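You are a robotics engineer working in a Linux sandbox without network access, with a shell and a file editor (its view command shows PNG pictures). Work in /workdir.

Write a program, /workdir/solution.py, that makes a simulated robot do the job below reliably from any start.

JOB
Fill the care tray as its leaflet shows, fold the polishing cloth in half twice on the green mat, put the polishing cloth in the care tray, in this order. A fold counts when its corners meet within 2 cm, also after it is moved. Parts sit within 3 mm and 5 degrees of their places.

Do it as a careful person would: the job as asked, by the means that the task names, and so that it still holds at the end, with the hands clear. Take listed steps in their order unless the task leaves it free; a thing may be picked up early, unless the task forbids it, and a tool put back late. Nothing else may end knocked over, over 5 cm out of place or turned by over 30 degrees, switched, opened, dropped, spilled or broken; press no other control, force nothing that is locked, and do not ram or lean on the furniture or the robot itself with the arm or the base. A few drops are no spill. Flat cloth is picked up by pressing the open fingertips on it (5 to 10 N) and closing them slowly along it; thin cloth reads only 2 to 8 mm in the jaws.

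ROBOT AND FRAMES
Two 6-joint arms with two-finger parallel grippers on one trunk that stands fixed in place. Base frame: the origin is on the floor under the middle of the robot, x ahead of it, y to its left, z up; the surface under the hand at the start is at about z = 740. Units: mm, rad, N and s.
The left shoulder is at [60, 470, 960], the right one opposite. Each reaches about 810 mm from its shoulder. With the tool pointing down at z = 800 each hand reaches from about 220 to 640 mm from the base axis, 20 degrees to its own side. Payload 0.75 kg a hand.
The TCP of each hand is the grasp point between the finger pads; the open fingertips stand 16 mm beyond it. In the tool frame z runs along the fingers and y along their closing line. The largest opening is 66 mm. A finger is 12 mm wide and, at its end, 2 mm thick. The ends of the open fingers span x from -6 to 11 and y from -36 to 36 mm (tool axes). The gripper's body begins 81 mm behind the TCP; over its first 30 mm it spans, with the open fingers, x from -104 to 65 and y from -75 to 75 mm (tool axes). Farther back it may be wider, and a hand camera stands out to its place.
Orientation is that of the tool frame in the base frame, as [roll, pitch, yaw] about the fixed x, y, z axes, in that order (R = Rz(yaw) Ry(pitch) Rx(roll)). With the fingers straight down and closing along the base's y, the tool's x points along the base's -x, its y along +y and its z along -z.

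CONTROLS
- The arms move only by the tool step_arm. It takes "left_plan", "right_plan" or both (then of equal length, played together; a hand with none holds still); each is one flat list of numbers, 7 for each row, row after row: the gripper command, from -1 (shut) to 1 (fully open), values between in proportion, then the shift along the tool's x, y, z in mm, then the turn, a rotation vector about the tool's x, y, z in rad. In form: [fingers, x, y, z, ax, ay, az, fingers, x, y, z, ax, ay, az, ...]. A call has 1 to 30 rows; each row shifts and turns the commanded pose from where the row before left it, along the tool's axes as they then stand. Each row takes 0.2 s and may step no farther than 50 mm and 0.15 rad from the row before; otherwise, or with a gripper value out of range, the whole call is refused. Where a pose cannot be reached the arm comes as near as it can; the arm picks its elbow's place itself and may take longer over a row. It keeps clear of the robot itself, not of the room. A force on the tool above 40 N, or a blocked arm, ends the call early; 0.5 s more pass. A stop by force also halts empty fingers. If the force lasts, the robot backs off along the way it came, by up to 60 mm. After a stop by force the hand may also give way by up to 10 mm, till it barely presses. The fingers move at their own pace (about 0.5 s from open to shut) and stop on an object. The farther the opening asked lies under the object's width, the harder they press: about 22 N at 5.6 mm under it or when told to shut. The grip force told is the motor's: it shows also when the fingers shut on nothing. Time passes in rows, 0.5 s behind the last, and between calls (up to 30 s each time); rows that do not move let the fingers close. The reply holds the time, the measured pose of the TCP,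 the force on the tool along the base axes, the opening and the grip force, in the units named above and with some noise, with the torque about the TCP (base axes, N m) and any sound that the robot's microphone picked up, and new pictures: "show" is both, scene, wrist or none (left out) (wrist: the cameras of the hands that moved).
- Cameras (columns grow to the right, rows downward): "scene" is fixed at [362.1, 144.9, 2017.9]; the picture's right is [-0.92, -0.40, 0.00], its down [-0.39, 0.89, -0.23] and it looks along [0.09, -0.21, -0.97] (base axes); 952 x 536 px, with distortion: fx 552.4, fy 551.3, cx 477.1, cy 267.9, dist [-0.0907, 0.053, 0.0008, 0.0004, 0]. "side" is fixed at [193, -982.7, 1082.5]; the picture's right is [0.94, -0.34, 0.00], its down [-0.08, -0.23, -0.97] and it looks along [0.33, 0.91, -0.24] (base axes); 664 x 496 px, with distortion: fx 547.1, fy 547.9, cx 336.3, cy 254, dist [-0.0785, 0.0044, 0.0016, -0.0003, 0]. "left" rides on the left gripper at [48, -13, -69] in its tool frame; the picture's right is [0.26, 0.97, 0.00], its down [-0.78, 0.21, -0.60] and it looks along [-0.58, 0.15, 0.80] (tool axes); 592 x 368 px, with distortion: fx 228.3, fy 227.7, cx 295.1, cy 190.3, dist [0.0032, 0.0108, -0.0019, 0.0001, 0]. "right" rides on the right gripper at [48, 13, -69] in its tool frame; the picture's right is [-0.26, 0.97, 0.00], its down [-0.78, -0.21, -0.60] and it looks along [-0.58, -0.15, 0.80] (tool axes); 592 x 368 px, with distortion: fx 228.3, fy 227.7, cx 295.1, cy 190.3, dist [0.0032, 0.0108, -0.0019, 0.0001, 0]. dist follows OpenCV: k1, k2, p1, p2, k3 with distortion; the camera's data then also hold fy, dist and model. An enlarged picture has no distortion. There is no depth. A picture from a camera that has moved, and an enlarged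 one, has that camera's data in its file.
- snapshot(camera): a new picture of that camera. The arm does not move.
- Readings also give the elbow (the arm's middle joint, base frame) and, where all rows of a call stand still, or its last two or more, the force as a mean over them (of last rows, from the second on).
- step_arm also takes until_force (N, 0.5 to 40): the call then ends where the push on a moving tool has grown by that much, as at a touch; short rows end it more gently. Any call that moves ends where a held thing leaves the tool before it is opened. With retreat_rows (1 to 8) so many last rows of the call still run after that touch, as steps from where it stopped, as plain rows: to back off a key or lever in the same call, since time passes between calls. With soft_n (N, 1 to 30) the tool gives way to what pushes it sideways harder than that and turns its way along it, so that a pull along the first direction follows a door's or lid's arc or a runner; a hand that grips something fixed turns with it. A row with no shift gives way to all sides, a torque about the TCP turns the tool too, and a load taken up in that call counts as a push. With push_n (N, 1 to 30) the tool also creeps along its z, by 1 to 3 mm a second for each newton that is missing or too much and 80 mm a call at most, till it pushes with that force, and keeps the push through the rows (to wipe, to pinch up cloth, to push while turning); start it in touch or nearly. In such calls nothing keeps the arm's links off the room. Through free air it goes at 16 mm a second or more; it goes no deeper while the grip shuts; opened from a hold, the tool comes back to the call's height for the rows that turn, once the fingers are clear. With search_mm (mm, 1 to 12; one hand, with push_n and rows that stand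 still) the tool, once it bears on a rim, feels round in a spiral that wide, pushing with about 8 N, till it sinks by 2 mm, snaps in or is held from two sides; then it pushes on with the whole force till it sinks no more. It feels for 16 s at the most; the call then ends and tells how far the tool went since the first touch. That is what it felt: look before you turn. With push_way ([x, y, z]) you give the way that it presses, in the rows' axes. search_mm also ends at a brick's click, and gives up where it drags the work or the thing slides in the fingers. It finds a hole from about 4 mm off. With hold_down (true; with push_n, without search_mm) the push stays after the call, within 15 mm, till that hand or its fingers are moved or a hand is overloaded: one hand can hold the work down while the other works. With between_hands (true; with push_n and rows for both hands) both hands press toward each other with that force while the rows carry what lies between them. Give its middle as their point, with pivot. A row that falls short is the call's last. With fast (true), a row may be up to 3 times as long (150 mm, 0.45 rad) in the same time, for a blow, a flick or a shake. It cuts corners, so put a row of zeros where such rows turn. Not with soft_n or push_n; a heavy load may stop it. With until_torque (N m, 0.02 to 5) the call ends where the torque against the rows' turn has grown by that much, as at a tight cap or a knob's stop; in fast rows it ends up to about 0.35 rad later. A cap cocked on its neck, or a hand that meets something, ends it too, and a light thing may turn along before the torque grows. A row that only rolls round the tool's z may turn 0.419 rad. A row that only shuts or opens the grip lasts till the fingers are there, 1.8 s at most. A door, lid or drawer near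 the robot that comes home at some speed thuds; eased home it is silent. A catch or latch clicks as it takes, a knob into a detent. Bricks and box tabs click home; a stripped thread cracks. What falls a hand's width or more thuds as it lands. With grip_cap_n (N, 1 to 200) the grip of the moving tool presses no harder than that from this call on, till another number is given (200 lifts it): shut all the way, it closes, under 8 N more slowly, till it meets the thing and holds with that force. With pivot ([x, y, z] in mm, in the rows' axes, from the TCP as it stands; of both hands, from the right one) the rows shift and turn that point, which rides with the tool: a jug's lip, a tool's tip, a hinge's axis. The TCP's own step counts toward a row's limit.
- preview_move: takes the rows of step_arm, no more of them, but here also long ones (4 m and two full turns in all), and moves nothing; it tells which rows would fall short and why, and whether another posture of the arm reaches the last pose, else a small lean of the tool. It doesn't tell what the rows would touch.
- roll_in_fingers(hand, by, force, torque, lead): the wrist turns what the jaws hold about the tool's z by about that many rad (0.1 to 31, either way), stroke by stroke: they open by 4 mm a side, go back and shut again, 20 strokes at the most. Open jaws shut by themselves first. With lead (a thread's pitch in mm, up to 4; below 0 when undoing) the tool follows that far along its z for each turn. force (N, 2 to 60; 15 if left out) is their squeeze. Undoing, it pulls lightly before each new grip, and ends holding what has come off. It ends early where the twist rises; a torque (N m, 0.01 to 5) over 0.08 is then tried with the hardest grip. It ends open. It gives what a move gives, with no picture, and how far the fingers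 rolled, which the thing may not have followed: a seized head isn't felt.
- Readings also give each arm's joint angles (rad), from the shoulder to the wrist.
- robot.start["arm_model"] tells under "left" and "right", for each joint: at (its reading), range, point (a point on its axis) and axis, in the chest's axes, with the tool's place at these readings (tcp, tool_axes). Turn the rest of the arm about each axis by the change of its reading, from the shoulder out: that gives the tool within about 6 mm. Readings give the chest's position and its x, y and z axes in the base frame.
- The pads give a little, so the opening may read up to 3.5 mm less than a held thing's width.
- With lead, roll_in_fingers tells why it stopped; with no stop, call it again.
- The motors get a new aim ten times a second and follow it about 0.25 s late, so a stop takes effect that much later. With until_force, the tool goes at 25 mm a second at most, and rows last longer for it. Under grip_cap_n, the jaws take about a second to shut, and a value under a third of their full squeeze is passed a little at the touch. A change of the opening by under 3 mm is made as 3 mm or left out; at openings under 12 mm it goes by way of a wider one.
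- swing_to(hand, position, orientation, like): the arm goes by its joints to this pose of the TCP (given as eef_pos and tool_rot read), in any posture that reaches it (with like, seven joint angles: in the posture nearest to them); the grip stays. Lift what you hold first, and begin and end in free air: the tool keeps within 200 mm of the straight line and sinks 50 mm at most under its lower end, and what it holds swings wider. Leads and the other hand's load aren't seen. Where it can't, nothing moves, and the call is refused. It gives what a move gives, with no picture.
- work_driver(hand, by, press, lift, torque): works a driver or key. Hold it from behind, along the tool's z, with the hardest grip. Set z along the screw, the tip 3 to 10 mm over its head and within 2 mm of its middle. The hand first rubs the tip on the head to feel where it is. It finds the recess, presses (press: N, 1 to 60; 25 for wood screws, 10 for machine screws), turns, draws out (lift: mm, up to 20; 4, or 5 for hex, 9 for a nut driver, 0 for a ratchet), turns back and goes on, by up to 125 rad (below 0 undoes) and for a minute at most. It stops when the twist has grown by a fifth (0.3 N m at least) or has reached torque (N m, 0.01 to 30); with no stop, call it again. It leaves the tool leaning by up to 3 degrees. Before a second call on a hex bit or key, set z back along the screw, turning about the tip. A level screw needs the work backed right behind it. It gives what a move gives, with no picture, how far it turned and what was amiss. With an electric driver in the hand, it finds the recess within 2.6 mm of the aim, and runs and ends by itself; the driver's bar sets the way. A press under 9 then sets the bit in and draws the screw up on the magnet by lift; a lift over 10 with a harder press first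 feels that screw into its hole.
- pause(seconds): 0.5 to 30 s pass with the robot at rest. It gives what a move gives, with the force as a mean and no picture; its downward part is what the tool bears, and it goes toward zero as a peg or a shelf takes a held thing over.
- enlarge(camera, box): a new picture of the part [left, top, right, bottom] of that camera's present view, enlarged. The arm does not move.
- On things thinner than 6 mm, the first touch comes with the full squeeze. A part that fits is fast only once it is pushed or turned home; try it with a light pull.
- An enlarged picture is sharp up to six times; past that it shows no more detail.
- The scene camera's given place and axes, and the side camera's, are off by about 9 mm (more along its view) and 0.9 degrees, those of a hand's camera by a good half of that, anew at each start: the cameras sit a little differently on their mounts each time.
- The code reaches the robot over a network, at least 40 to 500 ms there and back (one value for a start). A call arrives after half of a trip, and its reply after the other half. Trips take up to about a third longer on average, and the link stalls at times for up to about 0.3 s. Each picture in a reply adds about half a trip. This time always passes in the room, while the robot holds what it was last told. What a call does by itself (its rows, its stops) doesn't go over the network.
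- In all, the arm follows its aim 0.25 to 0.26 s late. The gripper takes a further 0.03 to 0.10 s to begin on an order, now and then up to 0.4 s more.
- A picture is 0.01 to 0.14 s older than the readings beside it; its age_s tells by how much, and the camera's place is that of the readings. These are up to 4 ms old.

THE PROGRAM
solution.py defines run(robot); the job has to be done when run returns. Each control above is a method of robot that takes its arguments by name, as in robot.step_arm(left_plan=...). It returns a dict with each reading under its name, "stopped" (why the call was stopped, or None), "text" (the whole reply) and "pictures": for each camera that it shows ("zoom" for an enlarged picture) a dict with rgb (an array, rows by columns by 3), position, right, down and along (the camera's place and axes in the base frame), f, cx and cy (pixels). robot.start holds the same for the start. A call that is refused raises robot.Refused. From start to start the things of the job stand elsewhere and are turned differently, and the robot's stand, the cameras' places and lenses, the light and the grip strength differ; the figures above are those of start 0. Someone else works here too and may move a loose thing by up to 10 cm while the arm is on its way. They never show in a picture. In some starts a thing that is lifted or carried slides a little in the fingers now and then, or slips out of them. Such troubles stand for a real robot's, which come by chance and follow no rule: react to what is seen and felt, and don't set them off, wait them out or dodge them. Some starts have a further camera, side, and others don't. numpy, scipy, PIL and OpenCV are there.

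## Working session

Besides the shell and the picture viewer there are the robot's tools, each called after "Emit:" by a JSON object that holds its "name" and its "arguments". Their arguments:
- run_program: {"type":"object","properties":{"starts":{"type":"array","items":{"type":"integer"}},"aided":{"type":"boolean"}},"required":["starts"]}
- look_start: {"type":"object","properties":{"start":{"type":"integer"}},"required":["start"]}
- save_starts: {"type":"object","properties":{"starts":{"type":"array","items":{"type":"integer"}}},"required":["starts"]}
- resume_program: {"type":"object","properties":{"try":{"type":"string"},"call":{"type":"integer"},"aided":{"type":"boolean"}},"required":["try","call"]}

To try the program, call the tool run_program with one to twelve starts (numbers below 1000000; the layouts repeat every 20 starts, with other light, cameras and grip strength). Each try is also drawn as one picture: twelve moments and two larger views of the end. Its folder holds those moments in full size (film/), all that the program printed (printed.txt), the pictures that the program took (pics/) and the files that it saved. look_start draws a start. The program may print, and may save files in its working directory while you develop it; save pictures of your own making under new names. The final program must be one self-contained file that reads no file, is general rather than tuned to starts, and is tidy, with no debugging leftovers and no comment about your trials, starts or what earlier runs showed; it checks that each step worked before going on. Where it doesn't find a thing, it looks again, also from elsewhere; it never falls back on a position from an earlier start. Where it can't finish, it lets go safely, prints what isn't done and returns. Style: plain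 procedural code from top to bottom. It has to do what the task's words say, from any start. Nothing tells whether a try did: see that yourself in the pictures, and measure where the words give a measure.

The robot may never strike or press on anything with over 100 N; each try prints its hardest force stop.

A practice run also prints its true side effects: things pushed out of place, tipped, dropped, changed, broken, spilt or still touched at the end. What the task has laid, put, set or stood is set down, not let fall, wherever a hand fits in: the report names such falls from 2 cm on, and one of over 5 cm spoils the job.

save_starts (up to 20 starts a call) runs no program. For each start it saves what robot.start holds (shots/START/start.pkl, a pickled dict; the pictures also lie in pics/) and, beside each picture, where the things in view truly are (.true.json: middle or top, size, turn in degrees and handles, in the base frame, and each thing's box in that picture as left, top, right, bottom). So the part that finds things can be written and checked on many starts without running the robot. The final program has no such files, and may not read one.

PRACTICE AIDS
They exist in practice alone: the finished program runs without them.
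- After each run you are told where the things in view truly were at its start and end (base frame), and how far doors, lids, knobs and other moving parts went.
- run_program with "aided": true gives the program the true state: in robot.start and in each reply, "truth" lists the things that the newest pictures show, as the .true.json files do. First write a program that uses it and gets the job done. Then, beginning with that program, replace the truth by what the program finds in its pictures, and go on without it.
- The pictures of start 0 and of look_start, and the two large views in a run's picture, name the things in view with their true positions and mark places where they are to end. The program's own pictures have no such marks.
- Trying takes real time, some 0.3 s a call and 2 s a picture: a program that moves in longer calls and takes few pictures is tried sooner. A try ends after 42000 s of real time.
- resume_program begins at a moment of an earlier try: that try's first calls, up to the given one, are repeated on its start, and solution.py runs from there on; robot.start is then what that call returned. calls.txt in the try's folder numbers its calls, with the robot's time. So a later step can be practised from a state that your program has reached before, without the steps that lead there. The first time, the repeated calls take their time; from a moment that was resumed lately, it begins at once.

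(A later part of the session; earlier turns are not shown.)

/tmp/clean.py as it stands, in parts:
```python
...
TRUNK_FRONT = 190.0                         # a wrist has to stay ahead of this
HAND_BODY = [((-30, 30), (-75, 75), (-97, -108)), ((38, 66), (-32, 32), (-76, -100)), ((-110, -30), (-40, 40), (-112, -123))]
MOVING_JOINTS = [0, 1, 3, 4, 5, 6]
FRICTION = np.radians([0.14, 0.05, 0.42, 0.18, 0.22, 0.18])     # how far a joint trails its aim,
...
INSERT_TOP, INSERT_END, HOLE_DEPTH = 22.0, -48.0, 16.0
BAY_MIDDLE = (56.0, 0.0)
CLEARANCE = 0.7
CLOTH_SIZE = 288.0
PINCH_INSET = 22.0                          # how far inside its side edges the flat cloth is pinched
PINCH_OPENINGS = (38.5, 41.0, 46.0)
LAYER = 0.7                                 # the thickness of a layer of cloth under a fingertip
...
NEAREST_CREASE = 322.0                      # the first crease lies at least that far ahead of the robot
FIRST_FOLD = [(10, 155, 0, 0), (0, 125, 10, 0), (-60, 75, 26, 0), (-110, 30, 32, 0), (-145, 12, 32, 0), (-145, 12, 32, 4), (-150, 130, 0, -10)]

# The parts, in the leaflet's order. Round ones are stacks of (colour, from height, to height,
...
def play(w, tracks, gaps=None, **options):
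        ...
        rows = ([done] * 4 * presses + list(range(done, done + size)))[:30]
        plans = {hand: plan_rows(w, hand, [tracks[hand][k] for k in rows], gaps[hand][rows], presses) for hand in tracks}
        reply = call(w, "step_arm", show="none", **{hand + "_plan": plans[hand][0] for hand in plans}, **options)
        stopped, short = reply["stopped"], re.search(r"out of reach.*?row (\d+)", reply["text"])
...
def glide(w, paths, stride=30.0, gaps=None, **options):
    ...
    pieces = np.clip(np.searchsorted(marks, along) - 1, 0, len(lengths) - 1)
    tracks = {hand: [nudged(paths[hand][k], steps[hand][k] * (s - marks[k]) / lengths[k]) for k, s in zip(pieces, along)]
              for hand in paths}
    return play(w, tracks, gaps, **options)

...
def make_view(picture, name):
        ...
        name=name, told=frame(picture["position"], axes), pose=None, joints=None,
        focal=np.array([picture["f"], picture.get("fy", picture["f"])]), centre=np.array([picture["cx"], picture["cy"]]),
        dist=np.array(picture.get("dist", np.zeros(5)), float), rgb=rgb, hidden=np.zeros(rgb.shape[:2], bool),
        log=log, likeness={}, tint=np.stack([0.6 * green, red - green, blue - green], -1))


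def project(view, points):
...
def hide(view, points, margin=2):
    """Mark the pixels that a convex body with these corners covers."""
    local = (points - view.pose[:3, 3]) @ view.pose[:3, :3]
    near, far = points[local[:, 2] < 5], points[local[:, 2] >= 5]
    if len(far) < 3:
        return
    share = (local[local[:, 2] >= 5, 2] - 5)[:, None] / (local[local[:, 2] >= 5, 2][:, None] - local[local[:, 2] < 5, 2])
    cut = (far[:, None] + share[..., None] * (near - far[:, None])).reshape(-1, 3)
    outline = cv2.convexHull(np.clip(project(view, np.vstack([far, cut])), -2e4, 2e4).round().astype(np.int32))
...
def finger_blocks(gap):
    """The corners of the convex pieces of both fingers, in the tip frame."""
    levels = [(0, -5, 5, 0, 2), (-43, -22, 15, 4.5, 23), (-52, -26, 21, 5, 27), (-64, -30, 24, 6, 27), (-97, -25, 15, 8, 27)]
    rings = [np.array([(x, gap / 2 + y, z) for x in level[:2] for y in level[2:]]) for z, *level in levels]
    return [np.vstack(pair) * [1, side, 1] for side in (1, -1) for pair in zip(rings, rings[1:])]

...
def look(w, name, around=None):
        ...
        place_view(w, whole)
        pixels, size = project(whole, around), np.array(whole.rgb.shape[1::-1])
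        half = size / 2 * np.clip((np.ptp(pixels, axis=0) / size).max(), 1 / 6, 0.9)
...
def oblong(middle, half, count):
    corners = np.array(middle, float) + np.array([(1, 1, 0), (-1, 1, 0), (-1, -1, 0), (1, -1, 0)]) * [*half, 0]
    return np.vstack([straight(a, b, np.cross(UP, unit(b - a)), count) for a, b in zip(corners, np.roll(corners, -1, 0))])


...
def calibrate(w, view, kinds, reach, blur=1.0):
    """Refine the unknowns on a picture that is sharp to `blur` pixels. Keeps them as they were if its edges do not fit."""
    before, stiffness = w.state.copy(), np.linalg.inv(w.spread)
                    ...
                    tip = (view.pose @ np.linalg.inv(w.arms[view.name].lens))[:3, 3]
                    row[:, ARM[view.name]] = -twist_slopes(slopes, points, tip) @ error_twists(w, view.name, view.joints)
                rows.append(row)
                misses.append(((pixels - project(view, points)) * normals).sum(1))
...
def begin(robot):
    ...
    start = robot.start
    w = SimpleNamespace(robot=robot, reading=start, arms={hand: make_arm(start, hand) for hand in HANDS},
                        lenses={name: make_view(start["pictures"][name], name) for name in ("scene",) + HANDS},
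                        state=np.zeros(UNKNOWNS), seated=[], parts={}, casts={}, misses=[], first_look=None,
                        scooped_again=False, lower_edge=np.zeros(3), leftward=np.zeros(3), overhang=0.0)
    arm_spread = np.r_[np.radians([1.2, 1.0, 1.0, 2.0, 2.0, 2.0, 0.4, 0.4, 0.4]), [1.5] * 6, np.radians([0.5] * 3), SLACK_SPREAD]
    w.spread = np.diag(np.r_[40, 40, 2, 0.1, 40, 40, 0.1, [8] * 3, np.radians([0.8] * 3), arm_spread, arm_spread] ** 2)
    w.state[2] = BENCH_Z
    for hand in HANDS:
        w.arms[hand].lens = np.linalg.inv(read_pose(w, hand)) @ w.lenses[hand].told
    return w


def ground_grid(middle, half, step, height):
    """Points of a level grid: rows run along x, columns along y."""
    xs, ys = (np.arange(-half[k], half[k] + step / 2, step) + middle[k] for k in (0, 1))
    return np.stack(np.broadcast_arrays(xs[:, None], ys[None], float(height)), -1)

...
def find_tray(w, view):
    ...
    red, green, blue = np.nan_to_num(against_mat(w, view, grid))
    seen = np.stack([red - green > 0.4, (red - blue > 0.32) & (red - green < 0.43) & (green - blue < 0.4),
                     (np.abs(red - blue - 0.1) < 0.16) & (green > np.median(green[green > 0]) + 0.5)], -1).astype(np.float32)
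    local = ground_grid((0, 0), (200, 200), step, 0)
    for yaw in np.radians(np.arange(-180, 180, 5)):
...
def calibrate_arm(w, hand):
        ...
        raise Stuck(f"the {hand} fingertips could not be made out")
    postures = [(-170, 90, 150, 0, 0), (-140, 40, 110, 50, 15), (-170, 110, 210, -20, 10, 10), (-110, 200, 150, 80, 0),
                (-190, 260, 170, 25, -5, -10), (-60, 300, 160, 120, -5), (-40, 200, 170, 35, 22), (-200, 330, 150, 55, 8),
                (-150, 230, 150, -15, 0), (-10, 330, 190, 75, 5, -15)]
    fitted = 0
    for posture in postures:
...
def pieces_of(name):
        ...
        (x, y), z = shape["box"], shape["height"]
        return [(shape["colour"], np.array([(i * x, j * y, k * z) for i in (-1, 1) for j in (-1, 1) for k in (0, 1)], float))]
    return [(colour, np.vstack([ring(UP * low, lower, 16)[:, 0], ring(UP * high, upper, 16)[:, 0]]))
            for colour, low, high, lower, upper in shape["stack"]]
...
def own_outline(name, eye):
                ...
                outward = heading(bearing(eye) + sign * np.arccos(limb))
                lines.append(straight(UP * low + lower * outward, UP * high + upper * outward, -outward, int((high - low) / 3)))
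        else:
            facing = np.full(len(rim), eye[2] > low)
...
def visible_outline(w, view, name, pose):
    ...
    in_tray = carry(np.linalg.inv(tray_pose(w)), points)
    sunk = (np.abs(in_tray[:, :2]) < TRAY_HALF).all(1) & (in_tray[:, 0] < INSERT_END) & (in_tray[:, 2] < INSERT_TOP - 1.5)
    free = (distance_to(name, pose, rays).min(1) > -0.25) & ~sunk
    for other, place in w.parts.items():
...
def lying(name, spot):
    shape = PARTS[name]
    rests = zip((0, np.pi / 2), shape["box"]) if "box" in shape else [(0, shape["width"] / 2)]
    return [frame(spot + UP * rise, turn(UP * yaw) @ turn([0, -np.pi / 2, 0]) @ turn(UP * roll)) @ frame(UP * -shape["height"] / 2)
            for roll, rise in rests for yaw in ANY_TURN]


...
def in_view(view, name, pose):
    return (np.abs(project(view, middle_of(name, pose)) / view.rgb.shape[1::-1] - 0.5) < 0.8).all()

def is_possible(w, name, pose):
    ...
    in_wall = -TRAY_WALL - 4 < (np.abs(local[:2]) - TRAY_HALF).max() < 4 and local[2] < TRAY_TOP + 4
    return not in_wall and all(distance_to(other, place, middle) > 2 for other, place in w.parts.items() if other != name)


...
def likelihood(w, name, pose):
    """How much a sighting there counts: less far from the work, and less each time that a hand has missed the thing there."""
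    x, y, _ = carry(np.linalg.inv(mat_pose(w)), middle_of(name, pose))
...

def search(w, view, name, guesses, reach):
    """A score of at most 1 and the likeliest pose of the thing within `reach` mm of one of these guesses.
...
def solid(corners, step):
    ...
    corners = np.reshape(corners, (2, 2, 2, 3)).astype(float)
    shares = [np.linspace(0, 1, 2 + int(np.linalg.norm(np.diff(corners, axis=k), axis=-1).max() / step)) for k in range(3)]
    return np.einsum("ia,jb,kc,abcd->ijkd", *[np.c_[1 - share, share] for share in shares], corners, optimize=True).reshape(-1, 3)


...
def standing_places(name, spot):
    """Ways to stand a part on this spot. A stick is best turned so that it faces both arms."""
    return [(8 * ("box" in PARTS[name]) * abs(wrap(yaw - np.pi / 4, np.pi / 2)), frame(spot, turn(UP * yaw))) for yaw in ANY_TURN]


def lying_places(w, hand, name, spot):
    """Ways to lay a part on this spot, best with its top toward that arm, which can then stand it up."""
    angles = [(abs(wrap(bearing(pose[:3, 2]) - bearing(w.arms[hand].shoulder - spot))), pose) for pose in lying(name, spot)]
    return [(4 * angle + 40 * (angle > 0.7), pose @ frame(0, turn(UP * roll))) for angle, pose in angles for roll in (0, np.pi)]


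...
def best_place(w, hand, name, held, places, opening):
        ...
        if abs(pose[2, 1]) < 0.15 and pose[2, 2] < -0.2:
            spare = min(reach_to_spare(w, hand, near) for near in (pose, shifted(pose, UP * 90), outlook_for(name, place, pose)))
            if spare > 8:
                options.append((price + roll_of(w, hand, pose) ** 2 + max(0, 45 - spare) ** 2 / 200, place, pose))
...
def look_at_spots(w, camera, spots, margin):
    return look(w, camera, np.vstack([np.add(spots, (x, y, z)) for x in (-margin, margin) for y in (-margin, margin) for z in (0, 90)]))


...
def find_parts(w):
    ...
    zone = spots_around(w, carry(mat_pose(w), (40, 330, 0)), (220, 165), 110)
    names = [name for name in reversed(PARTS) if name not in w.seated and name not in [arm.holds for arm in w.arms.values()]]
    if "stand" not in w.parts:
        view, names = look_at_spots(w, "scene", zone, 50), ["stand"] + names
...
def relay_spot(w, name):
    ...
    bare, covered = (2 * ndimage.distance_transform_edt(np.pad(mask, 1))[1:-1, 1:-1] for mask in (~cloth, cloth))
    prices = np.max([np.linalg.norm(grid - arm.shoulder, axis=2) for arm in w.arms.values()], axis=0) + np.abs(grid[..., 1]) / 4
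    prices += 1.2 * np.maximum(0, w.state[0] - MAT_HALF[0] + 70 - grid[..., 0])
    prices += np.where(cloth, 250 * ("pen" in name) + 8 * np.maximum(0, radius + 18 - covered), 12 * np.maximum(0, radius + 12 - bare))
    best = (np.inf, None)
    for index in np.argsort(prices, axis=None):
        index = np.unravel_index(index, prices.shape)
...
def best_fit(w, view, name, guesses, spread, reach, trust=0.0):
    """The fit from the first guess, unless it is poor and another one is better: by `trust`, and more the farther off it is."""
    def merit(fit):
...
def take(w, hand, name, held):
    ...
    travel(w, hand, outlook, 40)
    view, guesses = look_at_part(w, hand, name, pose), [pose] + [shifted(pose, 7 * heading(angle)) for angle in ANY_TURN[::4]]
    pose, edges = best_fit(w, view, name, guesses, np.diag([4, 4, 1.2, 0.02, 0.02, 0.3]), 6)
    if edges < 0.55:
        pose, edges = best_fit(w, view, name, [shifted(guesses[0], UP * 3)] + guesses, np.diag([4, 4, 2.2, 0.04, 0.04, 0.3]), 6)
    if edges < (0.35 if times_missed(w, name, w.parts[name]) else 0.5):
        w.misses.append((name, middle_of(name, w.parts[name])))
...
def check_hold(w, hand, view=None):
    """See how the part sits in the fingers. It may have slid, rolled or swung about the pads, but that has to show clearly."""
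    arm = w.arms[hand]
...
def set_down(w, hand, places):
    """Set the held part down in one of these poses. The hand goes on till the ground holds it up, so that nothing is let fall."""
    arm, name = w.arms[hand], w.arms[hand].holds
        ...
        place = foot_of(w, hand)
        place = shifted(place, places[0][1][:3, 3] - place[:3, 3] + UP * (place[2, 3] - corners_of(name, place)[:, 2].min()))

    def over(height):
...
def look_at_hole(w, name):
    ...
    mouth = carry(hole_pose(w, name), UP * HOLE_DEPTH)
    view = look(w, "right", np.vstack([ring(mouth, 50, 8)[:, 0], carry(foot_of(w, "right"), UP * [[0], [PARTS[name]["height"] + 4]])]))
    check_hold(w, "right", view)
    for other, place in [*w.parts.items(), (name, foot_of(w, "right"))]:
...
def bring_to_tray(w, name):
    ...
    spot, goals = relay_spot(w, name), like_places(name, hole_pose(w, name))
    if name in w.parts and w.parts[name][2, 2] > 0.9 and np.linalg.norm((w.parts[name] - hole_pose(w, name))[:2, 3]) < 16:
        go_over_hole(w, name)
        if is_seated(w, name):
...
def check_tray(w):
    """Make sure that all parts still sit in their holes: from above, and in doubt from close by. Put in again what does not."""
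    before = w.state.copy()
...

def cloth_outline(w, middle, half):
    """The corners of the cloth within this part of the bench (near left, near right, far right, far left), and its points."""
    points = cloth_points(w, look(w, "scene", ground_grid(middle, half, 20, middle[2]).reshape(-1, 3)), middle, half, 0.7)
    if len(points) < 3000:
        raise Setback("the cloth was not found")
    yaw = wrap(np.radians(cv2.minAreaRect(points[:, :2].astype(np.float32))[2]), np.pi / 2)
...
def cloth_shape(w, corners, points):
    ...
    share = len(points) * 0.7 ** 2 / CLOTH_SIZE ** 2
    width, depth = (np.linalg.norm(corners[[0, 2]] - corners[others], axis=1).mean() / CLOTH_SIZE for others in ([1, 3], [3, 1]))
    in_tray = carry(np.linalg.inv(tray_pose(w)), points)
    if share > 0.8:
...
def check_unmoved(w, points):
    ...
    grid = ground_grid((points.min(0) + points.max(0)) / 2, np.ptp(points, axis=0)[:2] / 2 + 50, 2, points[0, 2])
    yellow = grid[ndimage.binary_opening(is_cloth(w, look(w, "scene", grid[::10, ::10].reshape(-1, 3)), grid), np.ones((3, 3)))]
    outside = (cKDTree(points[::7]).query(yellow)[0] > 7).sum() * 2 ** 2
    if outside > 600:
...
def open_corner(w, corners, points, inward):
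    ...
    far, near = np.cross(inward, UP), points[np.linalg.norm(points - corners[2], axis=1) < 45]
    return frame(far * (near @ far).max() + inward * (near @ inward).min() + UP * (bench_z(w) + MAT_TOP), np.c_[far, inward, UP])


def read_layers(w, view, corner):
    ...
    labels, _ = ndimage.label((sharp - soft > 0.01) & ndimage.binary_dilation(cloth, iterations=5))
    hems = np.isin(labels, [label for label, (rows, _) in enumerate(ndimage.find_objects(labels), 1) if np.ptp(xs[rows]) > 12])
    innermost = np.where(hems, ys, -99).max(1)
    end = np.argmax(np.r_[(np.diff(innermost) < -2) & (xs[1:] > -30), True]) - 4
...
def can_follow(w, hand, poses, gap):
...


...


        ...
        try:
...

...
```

```bash
cd /workdir; cat > ed.py <<'E'
def sub(f,a,b):
    s=open(f).read(); assert s.count(a)==1,(f,s.count(a),a); open(f,'w').write(s.replace(a,b))
E
python3 - <<'E'
from ed import sub
f='s0_head.py'
sub(f,'''HAND_BODY = [((-30, 30), (-75, 75), (-97, -108)), ((38, 66), (-32, 32), (-76, -100)), ((-110, -30), (-40, 40), (-112, -123))]
''','''HAND_BODY = [((-30, 30), (-75, 75), (-97, -108)),               # x, y and z ranges of the fingers' rail,
             ((38, 66), (-32, 32), (-76, -100)),                # the camera
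             ((-110, -30), (-40, 40), (-112, -123))]            # and the motor
FINGER = [(0, -5, 5, 0, 2), (-43, -22, 15, 4.5, 23), (-52, -26, 21, 5, 27),     # sections: z, x range, y range
          (-64, -30, 24, 6, 27), (-97, -25, 15, 8, 27)]
''')
sub(f,'''CLEARANCE = 0.7
CLOTH_SIZE''','''CLEARANCE = 0.7

# The cloth.
CLOTH_SIZE''')
sub(f,'''FIRST_FOLD = [(10, 155, 0, 0), (0, 125, 10, 0), (-60, 75, 26, 0), (-110, 30, 32, 0), (-145, 12, 32, 0), (-145, 12, 32, 4), (-150, 130, 0, -10)]
''','''FIRST_FOLD = [                              # the hands' way over the mat: x, height, tilt in degrees, slack
    (10, 155, 0, 0), (0, 125, 10, 0), (-60, 75, 26, 0), (-110, 30, 32, 0), (-145, 12, 32, 0), (-145, 12, 32, 4),
    (-150, 130, 0, -10)]
''')
f='s1_arm.py'
sub(f,'''        plans = {hand: plan_rows(w, hand, [tracks[hand][k] for k in rows], gaps[hand][rows], presses) for hand in tracks}
''','''        plans = {hand: plan_rows(w, hand, [track[k] for k in rows], gaps[hand][rows], presses)
                 for hand, track in tracks.items()}
''')
sub(f,'''    tracks = {hand: [nudged(paths[hand][k], steps[hand][k] * (s - marks[k]) / lengths[k]) for k, s in zip(pieces, along)]
              for hand in paths}
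''','''    shares = (along - marks[pieces]) / lengths[pieces]
    tracks = {hand: [nudged(paths[hand][k], steps[hand][k] * share) for k, share in zip(pieces, shares)]
              for hand in paths}
''')
f='s2_eye.py'
sub(f,'''        focal=np.array([picture["f"], picture.get("fy", picture["f"])]), centre=np.array([picture["cx"], picture["cy"]]),
        dist=np.array(picture.get("dist", np.zeros(5)), float), rgb=rgb, hidden=np.zeros(rgb.shape[:2], bool),
        log=log, likeness={}, tint=np.stack([0.6 * green, red - green, blue - green], -1))
''','''        focal=np.array([picture["f"], picture.get("fy", picture["f"])]),
        centre=np.array([picture["cx"], picture["cy"]]), dist=np.array(picture.get("dist", np.zeros(5)), float),
        size=np.array(rgb.shape[1::-1]), hidden=np.zeros(rgb.shape[:2], bool),
        log=log, tint=np.stack([0.6 * green, red - green, blue - green], -1), likeness={})
''')
sub(f,'''    local = (points - view.pose[:3, 3]) @ view.pose[:3, :3]
    near, far = points[local[:, 2] < 5], points[local[:, 2] >= 5]
    if len(far) < 3:
        return
    share = (local[local[:, 2] >= 5, 2] - 5)[:, None] / (local[local[:, 2] >= 5, 2][:, None] - local[local[:, 2] < 5, 2])
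''','''    depth = (points - view.pose[:3, 3]) @ view.pose[:3, 2] - 5
    near, far = points[depth < 0], points[depth >= 0]
    if len(far) < 3:
        return
    share = depth[depth >= 0, None] / (depth[depth >= 0, None] - depth[depth < 0])
''')
sub(f,'''    levels = [(0, -5, 5, 0, 2), (-43, -22, 15, 4.5, 23), (-52, -26, 21, 5, 27), (-64, -30, 24, 6, 27), (-97, -25, 15, 8, 27)]
    rings = [np.array([(x, gap / 2 + y, z) for x in level[:2] for y in level[2:]]) for z, *level in levels]
''','''    rings = [np.array([(x, gap / 2 + y, z) for x in ranges[:2] for y in ranges[2:]]) for z, *ranges in FINGER]
''')
sub(f,'''pixels, size = project(whole, around), np.array(whole.rgb.shape[1::-1])''','''pixels, size = project(whole, around), whole.size''')
sub(f,'''    return np.vstack([straight(a, b, np.cross(UP, unit(b - a)), count) for a, b in zip(corners, np.roll(corners, -1, 0))])
''','''    sides = zip(corners, np.roll(corners, -1, 0))
    return np.vstack([straight(a, b, np.cross(UP, unit(b - a)), count) for a, b in sides])
''')
sub(f,'''"""Refine the unknowns on a picture that is sharp to `blur` pixels. Keeps them as they were if its edges do not fit."""''',
'''"""Refine the unknowns on a picture that is sharp to `blur` pixels. Returns whether its edges fit."""''')
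sub(f,'''                    row[:, ARM[view.name]] = -twist_slopes(slopes, points, tip) @ error_twists(w, view.name, view.joints)
''','''                    twists = error_twists(w, view.name, view.joints)
                    row[:, ARM[view.name]] = -twist_slopes(slopes, points, tip) @ twists
''')
f='s3_survey.py'
sub(f,'''    w = SimpleNamespace(robot=robot, reading=start, arms={hand: make_arm(start, hand) for hand in HANDS},
                        lenses={name: make_view(start["pictures"][name], name) for name in ("scene",) + HANDS},
                        state=np.zeros(UNKNOWNS), seated=[], parts={}, casts={}, misses=[], first_look=None,
                        scooped_again=False, lower_edge=np.zeros(3), leftward=np.zeros(3), overhang=0.0)
    arm_spread = np.r_[np.radians([1.2, 1.0, 1.0, 2.0, 2.0, 2.0, 0.4, 0.4, 0.4]), [1.5] * 6, np.radians([0.5] * 3), SLACK_SPREAD]
''','''    w = SimpleNamespace(
        robot=robot, reading=start, arms={hand: make_arm(start, hand) for hand in HANDS},
        lenses={name: make_view(start["pictures"][name], name) for name in ("scene",) + HANDS},
        casts={},                   # each camera's colour of the mat
        first_look=None,            # the scene before anything was moved
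        state=np.zeros(UNKNOWNS),
        parts={},                   # the pose of each thing that is not in a hand
        seated=[],                  # the parts that sit in their holes
        misses=[],                  # where a hand has gone for a part in vain
        scooped_again=False,
        lower_edge=np.zeros(3),     # a point of the edge onto which the second fold was laid,
        leftward=np.zeros(3),       # the way across the cloth from there,
        overhang=0.0)               # and how far the upper layers jut out over that edge
    joint_spread = np.radians([1.2, 1.0, 1.0, 2.0, 2.0, 2.0, 0.4, 0.4, 0.4])
    arm_spread = np.r_[joint_spread, [1.5] * 6, np.radians([0.5] * 3), SLACK_SPREAD]
''')
sub(f,'''    seen = np.stack([red - green > 0.4, (red - blue > 0.32) & (red - green < 0.43) & (green - blue < 0.4),
                     (np.abs(red - blue - 0.1) < 0.16) & (green > np.median(green[green > 0]) + 0.5)], -1).astype(np.float32)
''','''    tan = (red - blue > 0.32) & (red - green < 0.43) & (green - blue < 0.4)
    white = (np.abs(red - blue - 0.1) < 0.16) & (green > np.median(green[green > 0]) + 0.5)
    seen = np.stack([red - green > 0.4, tan, white], -1).astype(np.float32)
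''')
sub(f,'''    postures = [(-170, 90, 150, 0, 0), (-140, 40, 110, 50, 15), (-170, 110, 210, -20, 10, 10), (-110, 200, 150, 80, 0),
                (-190, 260, 170, 25, -5, -10), (-60, 300, 160, 120, -5), (-40, 200, 170, 35, 22), (-200, 330, 150, 55, 8),
                (-150, 230, 150, -15, 0), (-10, 330, 190, 75, 5, -15)]
''','''    postures = [(-170, 90, 150, 0, 0), (-140, 40, 110, 50, 15), (-170, 110, 210, -20, 10, 10),
                (-110, 200, 150, 80, 0), (-190, 260, 170, 25, -5, -10), (-60, 300, 160, 120, -5),
                (-40, 200, 170, 35, 22), (-200, 330, 150, 55, 8), (-150, 230, 150, -15, 0), (-10, 330, 190, 75, 5, -15)]
''')
f='s4_parts_eye.py'
sub(f,'''        return [(shape["colour"], np.array([(i * x, j * y, k * z) for i in (-1, 1) for j in (-1, 1) for k in (0, 1)], float))]
''','''        corners = [(i * x, j * y, k * z) for i in (-1, 1) for j in (-1, 1) for k in (0, 1)]
        return [(shape["colour"], np.array(corners, float))]
''')
sub(f,'''                lines.append(straight(UP * low + lower * outward, UP * high + upper * outward, -outward, int((high - low) / 3)))
''','''                foot, top = UP * low + lower * outward, UP * high + upper * outward
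                lines.append(straight(foot, top, -outward, int((high - low) / 3)))
''')
sub(f,'''    sunk = (np.abs(in_tray[:, :2]) < TRAY_HALF).all(1) & (in_tray[:, 0] < INSERT_END) & (in_tray[:, 2] < INSERT_TOP - 1.5)
''','''    over_insert = (np.abs(in_tray[:, :2]) < TRAY_HALF).all(1) & (in_tray[:, 0] < INSERT_END)
    sunk = over_insert & (in_tray[:, 2] < INSERT_TOP - 1.5)
''')
sub(f,'''    return [frame(spot + UP * rise, turn(UP * yaw) @ turn([0, -np.pi / 2, 0]) @ turn(UP * roll)) @ frame(UP * -shape["height"] / 2)
''','''    from_middle = frame(UP * -shape["height"] / 2)
    return [frame(spot + UP * rise, turn(UP * yaw) @ turn([0, -np.pi / 2, 0]) @ turn(UP * roll)) @ from_middle
''')
sub(f,"view.rgb.shape[1::-1]","view.size")
sub(f,'''    return not in_wall and all(distance_to(other, place, middle) > 2 for other, place in w.parts.items() if other != name)
''','''    in_other = any(distance_to(other, place, middle) <= 2 for other, place in w.parts.items() if other != name)
    return not in_wall and not in_other
''')
sub(f,'''"""How much a sighting there counts: less far from the work, and less each time that a hand has missed the thing there."""''',
'''"""How much a sighting there counts: less far from the work, and less each time a hand has missed it there."""''')
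s=open(f).read(); a=s.index('def search(')
open(f,'w').write(s[:a]+'''def varied(name, poses):
    """The first of these poses that differ from each other, with only some at any one place."""
    chosen, weights = [], [20 * ("box" in shape_of(name)), 0, 30, 1]
    for pose in poses:
        near = [other for other in chosen if np.linalg.norm(middle_of(name, other) - middle_of(name, pose)) < 30]
        if len(near) < 16 and all(np.abs((pose - other)[:3] * weights).max() > 4 for other in near):
            chosen.append(pose)
        if len(chosen) == 40:
            break
    return chosen


def search(w, view, name, guesses, reach):
    """A score of at most 1 and the likeliest pose of the thing within `reach` mm of one of these guesses.

    A pen's colour may not stand out from its stand, so there its edges suffice."""
    rough = [(*match_colours(w, view, name, guess, reach), guess) for guess in guesses if in_view(view, name, guess)]
    rough = [grounded(w, name, pose) if np.linalg.norm((pose - guess)[:3, 3]) > 12 else pose
             for _, pose, guess in sorted(rough, key=lambda found: -found[0])]
    starts = [(0.0, match_colours(w, view, name, pose, 10)[1])
              for pose in varied(name, (pose for pose in rough if is_possible(w, name, pose)))]
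    if "pen" in name and "stand" in w.parts:
        in_stand = [w.parts["stand"] @ frame((0, y, 4)) for y in (-40, 40)]
        starts += [(0.4, pose) for pose in in_stand if in_view(view, name, pose) and is_possible(w, name, pose)]
    best = (0.0, None)
    for least, pose in starts:
        fits = [fit_part(w, view, name, pose, on_the_level(3), 3)]
        if fits[0][1] < 0.6:
            fits.append(fit_part(w, view, name, pose, on_the_level(4), 6))
        fit, edges = max(fits, key=lambda found: found[1])
        colours = max(least, match_colours(w, view, name, fit, 0)[0])
        best = max(best, (np.cbrt(colours * edges ** 2) * likelihood(w, name, fit), fit), key=lambda found: found[0])
    return best


''')
f='s5_parts.py'
sub(f,'''    shares = [np.linspace(0, 1, 2 + int(np.linalg.norm(np.diff(corners, axis=k), axis=-1).max() / step)) for k in range(3)]
    return np.einsum("ia,jb,kc,abcd->ijkd", *[np.c_[1 - share, share] for share in shares], corners, optimize=True).reshape(-1, 3)
''','''    lengths = [np.linalg.norm(np.diff(corners, axis=k), axis=-1).max() for k in range(3)]
    blends = [np.linspace((1, 0), (0, 1), 2 + int(length / step)) for length in lengths]
    return np.einsum("ia,jb,kc,abcd->ijkd", *blends, corners, optimize=True).reshape(-1, 3)
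''')
sub(f,'''    return [(8 * ("box" in PARTS[name]) * abs(wrap(yaw - np.pi / 4, np.pi / 2)), frame(spot, turn(UP * yaw))) for yaw in ANY_TURN]
''','''    weight = 8 if "box" in PARTS[name] else 0
    return [(weight * abs(wrap(yaw - np.pi / 4, np.pi / 2)), frame(spot, turn(UP * yaw))) for yaw in ANY_TURN]
''')
sub(f,'''    angles = [(abs(wrap(bearing(pose[:3, 2]) - bearing(w.arms[hand].shoulder - spot))), pose) for pose in lying(name, spot)]
    return [(4 * angle + 40 * (angle > 0.7), pose @ frame(0, turn(UP * roll))) for angle, pose in angles for roll in (0, np.pi)]
''','''    toward_arm = bearing(w.arms[hand].shoulder - spot)
    angles = [(abs(wrap(bearing(pose[:3, 2]) - toward_arm)), pose) for pose in lying(name, spot)]
    return [(4 * angle + 40 * (angle > 0.7), pose @ frame(0, turn(UP * roll)))
            for angle, pose in angles for roll in (0, np.pi)]
''')
sub(f,'''    shape = PARTS[name]
    sides = [(side + off, 25 * abs(off)) for side in (0, np.pi / 2) for off in (0, -0.3, 0.3)] if "box" in shape else [(0, 0)]
    leans = (12, 0, 20, 28, 36, 44, -12, -24) if upright else (56, 48, 64, 76, 90, 104, 120, 132, -48, -56, -70, -90, -110, -130)
    heights = shape["grips"] if upright else (*shape["grips"], 19)
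''','''    sides, heights, leans = [(0, 0)], PARTS[name]["grips"], (12, 0, 20, 28, 36, 44, -12, -24)
    if "box" in PARTS[name]:
        sides = [(side + off, 25 * abs(off)) for side in (0, np.pi / 2) for off in (0, -0.3, 0.3)]
    if not upright:
        heights, leans = (*heights, 19), (56, 48, 64, 76, 90, 104, 120, 132, -48, -56, -70, -90, -110, -130)
''')
sub(f,'''            spare = min(reach_to_spare(w, hand, near) for near in (pose, shifted(pose, UP * 90), outlook_for(name, place, pose)))
''','''            passed = pose, shifted(pose, UP * 90), outlook_for(name, place, pose)
            spare = min(reach_to_spare(w, hand, near) for near in passed)
''')
sub(f,'''    return look(w, camera, np.vstack([np.add(spots, (x, y, z)) for x in (-margin, margin) for y in (-margin, margin) for z in (0, 90)]))
''','''    around = [(x, y, z) for x in (-margin, margin) for y in (-margin, margin) for z in (0, 90)]
    return look(w, camera, np.vstack([np.add(spots, shift) for shift in around]))
''')
sub(f,'''    names = [name for name in reversed(PARTS) if name not in w.seated and name not in [arm.holds for arm in w.arms.values()]]
''','''    names = [name for name in reversed(PARTS) if name not in w.seated + [arm.holds for arm in w.arms.values()]]
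''')
sub(f,'''    prices = np.max([np.linalg.norm(grid - arm.shoulder, axis=2) for arm in w.arms.values()], axis=0) + np.abs(grid[..., 1]) / 4
    prices += 1.2 * np.maximum(0, w.state[0] - MAT_HALF[0] + 70 - grid[..., 0])
    prices += np.where(cloth, 250 * ("pen" in name) + 8 * np.maximum(0, radius + 18 - covered), 12 * np.maximum(0, radius + 12 - bare))
''','''    prices = np.max([np.linalg.norm(grid - arm.shoulder, axis=2) for arm in w.arms.values()], axis=0)
    prices += np.abs(grid[..., 1]) / 4 + 1.2 * np.maximum(0, w.state[0] - MAT_HALF[0] + 70 - grid[..., 0])
    prices += np.where(cloth, 250 * ("pen" in name) + 8 * np.maximum(0, radius + 18 - covered),
                       12 * np.maximum(0, radius + 12 - bare))
''')
sub(f,'''"""The fit from the first guess, unless it is poor and another one is better: by `trust`, and more the farther off it is."""''',
'''"""The fit from the first guess, unless it is poor and another is better: by `trust`, more if it is far off."""''')
sub(f,'''    view, guesses = look_at_part(w, hand, name, pose), [pose] + [shifted(pose, 7 * heading(angle)) for angle in ANY_TURN[::4]]
''','''    view = look_at_part(w, hand, name, pose)
    guesses = [pose] + [shifted(pose, 7 * heading(angle)) for angle in ANY_TURN[::4]]
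''')
sub(f,'''        pose, edges = best_fit(w, view, name, [shifted(guesses[0], UP * 3)] + guesses, np.diag([4, 4, 2.2, 0.04, 0.04, 0.3]), 6)
''','''        guesses.insert(0, shifted(guesses[0], UP * 3))
        pose, edges = best_fit(w, view, name, guesses, np.diag([4, 4, 2.2, 0.04, 0.04, 0.3]), 6)
''')
sub(f,'''"""See how the part sits in the fingers. It may have slid, rolled or swung about the pads, but that has to show clearly."""''',
'''"""See how the part sits in the fingers: it may have slid, rolled or swung about the pads."""''')
sub(f,'''"""Set the held part down in one of these poses. The hand goes on till the ground holds it up, so that nothing is let fall."""''',
'''"""Set the held part down in one of these poses, and let go only once the ground holds it up."""''')
sub(f,'''        place = shifted(place, places[0][1][:3, 3] - place[:3, 3] + UP * (place[2, 3] - corners_of(name, place)[:, 2].min()))
''','''        place = frame(places[0][1][:3, 3] + UP * (place[2, 3] - corners_of(name, place)[:, 2].min()), place[:3, :3])
''')
sub(f,'''    view = look(w, "right", np.vstack([ring(mouth, 50, 8)[:, 0], carry(foot_of(w, "right"), UP * [[0], [PARTS[name]["height"] + 4]])]))
''','''    ends = carry(foot_of(w, "right"), UP * [[0], [PARTS[name]["height"] + 4]])
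    view = look(w, "right", np.vstack([ring(mouth, 50, 8)[:, 0], ends]))
''')
sub(f,'''    if name in w.parts and w.parts[name][2, 2] > 0.9 and np.linalg.norm((w.parts[name] - hole_pose(w, name))[:2, 3]) < 16:
''','''    stands = name in w.parts and w.parts[name][2, 2] > 0.9
    if stands and np.linalg.norm((w.parts[name] - hole_pose(w, name))[:2, 3]) < 16:
''')
sub(f,'''"""Make sure that all parts still sit in their holes: from above, and in doubt from close by. Put in again what does not."""''',
'''"""Make sure that all parts still sit in their holes, in doubt from close by. Put in again what does not."""''')
f='s6_cloth.py'
sub(f,'''def cloth_outline(w, middle, half):
    """The corners of the cloth within this part of the bench (near left, near right, far right, far left), and its points."""
    points = cloth_points(w, look(w, "scene", ground_grid(middle, half, 20, middle[2]).reshape(-1, 3)), middle, half, 0.7)
''','''def cloth_outline(w, middle, half):
    """The cloth within this part of the bench: its corners (near left, near right, far right, far left) and points."""
    view = look(w, "scene", ground_grid(middle, half, 20, middle[2]).reshape(-1, 3))
    points = cloth_points(w, view, middle, half, 0.7)
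''')
sub(f,'''    width, depth = (np.linalg.norm(corners[[0, 2]] - corners[others], axis=1).mean() / CLOTH_SIZE for others in ([1, 3], [3, 1]))
''','''    width = np.linalg.norm(corners[[0, 2]] - corners[[1, 3]], axis=1).mean() / CLOTH_SIZE
    depth = np.linalg.norm(corners[[0, 2]] - corners[[3, 1]], axis=1).mean() / CLOTH_SIZE
''')
sub(f,'''    yellow = grid[ndimage.binary_opening(is_cloth(w, look(w, "scene", grid[::10, ::10].reshape(-1, 3)), grid), np.ones((3, 3)))]
''','''    view = look(w, "scene", grid[::10, ::10].reshape(-1, 3))
    yellow = grid[ndimage.binary_opening(is_cloth(w, view, grid), np.ones((3, 3)))]
''')
sub(f,'''    return frame(far * (near @ far).max() + inward * (near @ inward).min() + UP * (bench_z(w) + MAT_TOP), np.c_[far, inward, UP])
''','''    place = far * (near @ far).max() + inward * (near @ inward).min() + UP * (bench_z(w) + MAT_TOP)
    return frame(place, np.c_[far, inward, UP])
''')
sub(f,'''    hems = np.isin(labels, [label for label, (rows, _) in enumerate(ndimage.find_objects(labels), 1) if np.ptp(xs[rows]) > 12])
''','''    lengths = np.array([0] + [np.ptp(xs[rows]) for rows, _ in ndimage.find_objects(labels)])
    hems = lengths[labels] > 12
''')
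sub(f,'''    way = [nudged(a, difference(b, a) * share) for a, b in zip(poses, poses[1:]) for share in np.linspace(0, 1, 2 + int(np.linalg.norm(difference(b, a)[:3]) / 15))]
''','''    steps = [(start, difference(end, start)) for start, end in zip(poses, poses[1:])]
    way = [nudged(start, step * share) for start, step in steps
           for share in np.linspace(0, 1, 2 + int(np.linalg.norm(step[:3]) / 15))]
''')
sub(f,'''"""Ease the push, so that the fingers can slide, and shut them fully. Returns whether they hold cloth as they should."""''',
'''"""Ease the push, so that the fingers can slide, and shut them fully. Returns whether they hold the cloth."""''')
sub(f,'''    track = [rocked(np.r_[inner[:2], floor + climb] + inward * ahead, inward, level, gap, climb) for gap, climb, ahead in steps]
    play(w, {hand: track + track[-1:] * 2 * shut}, {hand: [step[0] for step in steps] + [0, 0] * shut}, **pressing(w, hand, force))
''','''    track = [rocked(np.r_[inner[:2], floor + climb] + inward * ahead, inward, level, gap, climb)
             for gap, climb, ahead in steps]
    gaps = [gap for gap, _, _ in steps]
    if shut:
        track, gaps = track + track[-1:] * 2, gaps + [0, 0]
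    play(w, {hand: track}, {hand: gaps}, **pressing(w, hand, force))
''')
sub(f,'''    return rocked(edge + inward * (SCOOP_DEPTHS[layers] + 3.5) + UP * LAYER * layers, inward, axes, opening, LAYER * layers - 2.5)
''','''    pin = edge + inward * (SCOOP_DEPTHS[layers] + 3.5) + UP * LAYER * layers
    return rocked(pin, inward, axes, opening, LAYER * layers - 2.5)
''')
sub(f,'''    steps = [(gap, thick + np.interp(gap, (14.6, 18, 25), (2.5, 0.9 + slack, slack)), lack + np.clip(1.5 * k - 3, 0, {2: 0.5, 4: 3}[layers])) for k, gap in enumerate(gaps)]
    rock(w, hand, inward, floor, [(gaps[0], clear, lack)] + steps, 9.0, shut=layers == 2)
''','''    climbs = thick + np.interp(gaps, (14.6, 18, 25), (2.5, 0.9 + slack, slack))
    aims = lack + np.clip(1.5 * np.arange(len(gaps)) - 3, 0, {2: 0.5, 4: 3}[layers])
    rock(w, hand, inward, floor, [(gaps[0], clear, lack), *zip(gaps, climbs, aims)], 9.0, shut=layers == 2)
''')
sub(f,'''        count = min(len(w.arms[hand].trail) for hand in holders)
        try:
            glide(w, {hand: w.arms[hand].trail[:0:-1][:count - 1] + [shifted(w.arms[hand].trail[0], UP * 5)] for hand in holders}, 12)
''','''        trails = {hand: w.arms[hand].trail for hand in holders}
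        count = min(len(trail) for trail in trails.values())
        try:
            glide(w, {hand: trail[::-1][:count - 1] + [shifted(trail[0], UP * 5)] for hand, trail in trails.items()}, 12)
''')
sub(f,'''        poses = [mat_pose(w) @ frame(offset + (x, side * (half - ease), z), turn([0, -np.radians(tilt), 0]) @ hand_axes(
            -side * np.pi / 2, np.radians(np.interp(x, (-60, 10), (last, first))))) for x, z, tilt, ease in FIRST_FOLD]
        poses = [grip @ frame(0, turn([0, -np.radians(first), 0]))] + poses[:-1] + [poses[-2] @ frame(UP * -35), poses[-1]]
''','''        poses = [grip @ frame(0, turn([0, -np.radians(first), 0]))]
        for x, z, tilt, slack in FIRST_FOLD:
            lean = np.radians(np.interp(x, (-60, 10), (last, first)))
            axes = turn([0, -np.radians(tilt), 0]) @ hand_axes(-side * np.pi / 2, lean)
            poses.append(mat_pose(w) @ frame(offset + (x, side * (half - slack), z), axes))
        poses.insert(-1, poses[-2] @ frame(UP * -35))
''')
sub(f,'''    grips = {hand: frame(middles[hand] - side * PINCH_INSET * across, hand_axes(bearing(-side * across))) for hand, side in SIDE.items()}
''','''    grips = {hand: frame(middles[hand] - side * PINCH_INSET * across, hand_axes(bearing(-side * across)))
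             for hand, side in SIDE.items()}
''')
sub(f,'''        later = second_way(w, middle + leftward * 144, -leftward, 288)[0] + 2 * np.degrees(stowing_way(w, middle - leftward * 144, leftward, 0, SCOOP_OPENING)[0])
''','''        later = second_way(w, middle + leftward * CLOTH_SIZE / 2, -leftward, CLOTH_SIZE)[0]
        later += 2 * np.degrees(stowing_way(w, middle - leftward * CLOTH_SIZE / 2, leftward, 0, SCOOP_OPENING)[0])
''')
sub(f,'''    return [frame(goal - back * inward + UP * z, hand_axes(bearing(inward) + np.pi / 2, *np.radians([lean, -tilt * share])))
''','''    yaw = bearing(inward) + np.pi / 2
    return [frame(goal - back * inward + UP * z, hand_axes(yaw, *np.radians([lean, -tilt * share])))
''')
s=open(f).read(); a=s.index('def second_way('); b=s.index('def fold_second(')
open(f,'w').write(s[:a]+'''def second_way(w, edge, inward, length):
    """The best way to fold this edge of the strip over: price, hand, lean, tilt, and how far to pull it back first."""
    choices = [("left", tilt, pull) for tilt in range(0, 37, 6) for pull in (0, 30, 60, 90)]
    choices += [("right", tilt, 0) for tilt in (-12, 0, 12)]
    ways = [(1.5 * lean + abs(tilt + 12) + pull / 10, hand, lean, tilt, pull)
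            for lean in range(0, 31, 6) for hand, tilt, pull in choices]
    for price, hand, lean, tilt, pull in sorted(ways):
        axes, goal = hand_axes(bearing(inward) + np.pi / 2, np.radians(lean)), edge + (length - pull) * inward
        first, last = scoop_pose(edge, inward, axes, 2, SCOOP_OPENING), rocked(edge + inward * 40, inward, axes, 14.6, 4.5)
        swept = carry(frame(edge - inward * pull + UP * 10, first[:3, :3]), [(x, 0, 0) for x in range(-80, 81, 20)])
        if pull and not (within_reach(w, "right", frame(goal, hand_axes(0.0))) and room_around(w, swept) > 10):
            continue
        if can_follow(w, hand, [first, last] + folding_poses(goal, inward, lean, tilt), 50):
            return price, hand, lean, tilt, pull
    return np.inf, None, 0, 0, 0


'''+s[b:])
sub(f,'''        first, last = scoop_pose(edge, inward, axes, 2, SCOOP_OPENING), rocked(edge + inward * 40, inward, axes, 14.6, 4.5)
''','''        first = scoop_pose(edge, inward, axes, 2, SCOOP_OPENING)
        last = rocked(edge + inward * 40, inward, axes, 14.6, 4.5)
''')
sub(f,'''    edge, goal = on_outline(points, corners[[0, 3]].mean(0), inward), on_outline(points, corners[[1, 2]].mean(0), -inward)
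''','''    edge = on_outline(points, corners[[0, 3]].mean(0), inward)
    goal = on_outline(points, corners[[1, 2]].mean(0), -inward)
''')
sub(f,'''        w.overhang = np.clip((w.lower_edge - on_outline(points, w.lower_edge, w.leftward)) @ w.leftward, -3, 30) if unmoved else 0.0
''','''        outermost = on_outline(points, w.lower_edge, w.leftward) if unmoved else w.lower_edge
        w.overhang = np.clip((w.lower_edge - outermost) @ w.leftward, -3, 30)
''')
sub(f,'''        poses = [scoop_pose(edge, inward, hand_axes(yaw, lean), 4, opening)] + [
            frame(edge + along * inward + UP * z, hand_axes(yaw, lean, np.radians(tilt))) for along, z, tilt in lifts] + [
            tray_pose(w) @ frame((BAY_MIDDLE[0] + aside, y, TRAY_FLOOR + z), hand_axes(0, lean, np.radians(tilt))) for y, z, tilt in steps]
''','''        poses = [scoop_pose(edge, inward, hand_axes(yaw, lean), 4, opening)]
        poses += [frame(edge + along * inward + UP * z, hand_axes(yaw, lean, np.radians(tilt)))
                  for along, z, tilt in lifts]
        poses += [tray_pose(w) @ frame((BAY_MIDDLE + aside, y, TRAY_FLOOR + z), hand_axes(0, lean, np.radians(tilt)))
                  for y, z, tilt in steps]
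''')
sub('s0_head.py','BAY_MIDDLE = (56.0, 0.0)','BAY_MIDDLE = 56.0')
sub('devhook.py','- BAY_MIDDLE)','- [BAY_MIDDLE, 0])')
E
python3 final.py /tmp/clean.py; awk 'length($0)>120{print NR": "$0}' /tmp/clean.py; grep -n "\.rgb" s?_*.py devhook.py dd2.py | cut -c1-120; grep -nE -B3 '^# -----' /tmp/clean.py | awk 'NF' | head -60 | cut -c1-60
```

```text
unused top: []
2095 lines; longest 121
1841:             glide(w, {hand: trail[::-1][:count - 1] + [shifted(trail[0], UP * 5)] for hand, trail in trails.items()}, 12)
devhook.py:45:    px = project(v, around); size = np.array(v.rgb.shape[1::-1]); half = size / 2 * np.clip((np.ptp(px, ax
devhook.py:104:    _PEEKS.append((edge, inward, v.pose, v.focal, v.centre, v.rgb, v.hidden, w.casts[hand])); _pickle.dum
devhook.py:116:    _RIDGES.append((hand, true_pose(w, hand), v.pose, v.focal, v.centre, cv2.imencode('.png', v.rgb)[1], 
devhook.py:122:    _CORN.append(dict(tag=tag, kind='y90', corner=corner, pose=v.pose, focal=v.focal, centre=v.centre, pn
dd2.py:15:    im=view.rgb[:,:,::-1].copy() if im is None else im
94-    """A step did not work: lift the hands, look again an
95-
96-
97:# -------------------------------------------------------
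--
154-    return turn(UP * yaw) @ turn([side_lean, 0, 0]) @ tu
155-
156-
157:# ------------------------------------------------------
--
374-    return frame(w.arms[hand].shoulder + [200, 110 * SID
375-
376-
377:# ------------------------------------------------------
--
472-    return view
473-
474-
475:# ------------------------------------------------------
--
545-    return [first * 0.6 ** k for k in range(12) if first
546-
547-
548:# ------------------------------------------------------
--
667-    return True
668-
669-
670:# ------------------------------------------------------
--
830-        go_high(w, hand, park_pose(w, hand))
831-
832-
833:# ------------------------------------------------------
--
1101-    return best
1102-
1103-
1104:# -----------------------------------------------------
--
1169-        glide(w, {hand: [shifted(pose, UP * (bench_z(w)
1170-
1171-
1172:# -----------------------------------------------------
--
1251-    return best
1252-
1253-
1254:# -----------------------------------------------------
--
1347-        raise Stuck("the care tray was not found")
1348-
1349-
1350:# -----------------------------------------------------
--
1598-            raise Setback(f"the {name} had come out of 
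1599-
1600-
1601:# -----------------------------------------------------
--
```

```bash
cd /workdir; python3 - <<'E'
from ed import sub
sub('s6_cloth.py','''        try:
            glide(w, {hand: trail[::-1][:count - 1] + [shifted(trail[0], UP * 5)] for hand, trail in trails.items()}, 12)
''','''        ways = {hand: trail[::-1][:count - 1] + [shifted(trail[0], UP * 5)] for hand, trail in trails.items()}
        try:
            glide(w, ways, 12)
''')
hook='''
_make_view = make_view
def make_view(picture, name):
    v = _make_view(picture, name); v.rgb = np.ascontiguousarray(picture["rgb"][:, :, :3]); return v
'''
open('devhook.py','a').write(hook)
sub('devhook.py',"    vars(w).setdefault('scooped_again', False);","    for v in w.lenses.values(): vars(v).setdefault('size', np.array(v.hidden.shape[::-1]))\n    vars(w).setdefault('first_look', w.lenses['scene']); vars(w).setdefault('scooped_again', False);")
sub('dd2.py',"note=print;",hook+"note=print;")
sub('dd2.py',"w.reading=[r for n,kw,r in L[:w.calls0+1] if 'left_eef_pos' in r][-1]; return L,w","w.reading=[r for n,kw,r in L[:w.calls0+1] if 'left_eef_pos' in r][-1]; [vars(v).setdefault('size',np.array(v.hidden.shape[::-1])) for v in w.lenses.values()]; return L,w")
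E
cat > eq.py <<'E'
# eq.py SRC_DIR RUN out : replay a log with these sources and dump the call arguments
import pickle,sys,glob,numpy as np,cv2,os
src=''.join(open(f).read() for f in sorted(glob.glob(sys.argv[1]+'/s[0-8]_*.py'))); G={}; exec(src,G)
L=pickle.load(open(f'runs/{sys.argv[2]}/log.pkl','rb')); A=[]
def unpack(r):
    r=dict(r); r['pictures']={c:dict(p,rgb=cv2.imdecode(p['png'],1)[:,:,::-1]) for c,p in r['pictures'].items()}; return r
def done(why):
    pickle.dump(A,open(sys.argv[3],'wb')); print(why,len(A),len(L)); sys.stdout.flush(); os._exit(0)
class R:
    Refused=type('Refused',(Exception,),{}); start=unpack(L[0][2]); log=[0]
    def __getattr__(s,n):
        def f(**kw):
            k=len(s.log); A.append((n,kw))
            if k>=len(L) or (L[k][0],L[k][1].get('camera'))!=(n,kw.get('camera')):
                if (n,kw.get('camera'))==('snapshot','scene'): return unpack(next(r for a,b,r in L if (a,b.get('camera'))==('snapshot','scene')))
                done(f'diverged at {k} {n}')
            s.log.append(0); return unpack(L[k][2])
        return f
for n in ('note','_state','_close','_judge','_keep_corner'): G[n]=lambda *a:''
G['_hang']=lambda w:w.robot.enlarge(camera='scene')
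G['run'](R()); done('end')
E
cat > eqc.py <<'E'
import pickle,numpy as np
a,b=(pickle.load(open(f'v/eq{k}.pkl','rb')) for k in (0,1)); worst=0
for k,(x,y) in enumerate(zip(a,b)):
    assert x[0]==y[0] and x[1].keys()==y[1].keys(),k
    for n in x[1]:
        if isinstance(x[1][n],list):
            d=np.abs(np.subtract(x[1][n],y[1][n])).max() if len(x[1][n])==len(y[1][n]) else 99
            if d>1e-4: print('differs',k,n,d)
            worst=max(worst,d)
        else: assert x[1][n]==y[1][n]
print(len(a),len(b),worst)
E
for r in 104_start461 104_start473; do python3 eq.py bak106 $r v/eq0.pkl 2>&1 | tail -3 & python3 eq.py . $r v/eq1.pkl 2>&1 | tail -3; wait; python3 eqc.py | tail -5; done
```

```text
Trying again: the polish tin is not where it was.
diverged at 156 step_arm 157 388
Trying again: the polish tin is not where it was.
diverged at 156 step_arm 157 388
differs 148 box 0.008417278357001123
157 157 0.008417278357001123
diverged at 150 step_arm 151 350
diverged at 150 step_arm 151 350
differs 142 box 0.016691904441671568
151 151 0.016691904441671568
```

```bash
cd /workdir; python3 - <<'E'
s=open('eq.py').read()
s=s.replace("G['run'](R()); done('end')","""w=G['SimpleNamespace'](**pickle.load(open(f'runs/{sys.argv[2]}/ckpt_step8.pkl','rb'))); w.robot=R(); R.log+=[0]*w.calls0
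w.reading=[r for n,kw,r in L[:w.calls0+1] if 'left_eef_pos' in r][-1]
for v in w.lenses.values(): v.size=np.array(v.hidden.shape[::-1])
for st in [('check_tray',),('change_cloth',G['fold_first'],'flat','folded once'),('change_cloth',G['fold_second'],'folded once','folded twice'),('square_cloth',),('change_cloth',G['stow_cloth'],'folded twice','in the tray')]: G['persist'](w,G[st[0]],*st[1:])
done('end')""")
open('eq2.py','w').write(s)
E
for r in 104_start461 104_start473 104_start468; do python3 eq2.py bak106 $r v/eq0.pkl 2>&1 | tail -3 & python3 eq2.py . $r v/eq1.pkl 2>&1 | tail -3; wait; python3 eqc.py | tail -5; done
```

```text
Trying again: the left hand may hold only the upper layer.
end 120 388
Trying again: the left hand may hold only the upper layer.
end 120 388
120 120 3.751665644813329e-12
Trying again: the right hand did not get the cloth.
end 89 350
Trying again: the right hand did not get the cloth.
end 89 350
89 89 4.092726157978177e-12
end 100 360
end 100 360
100 100 3.268496584496461e-12
```

```bash
cd /workdir; ./build.sh r2.py
```

```text
(no output)
```

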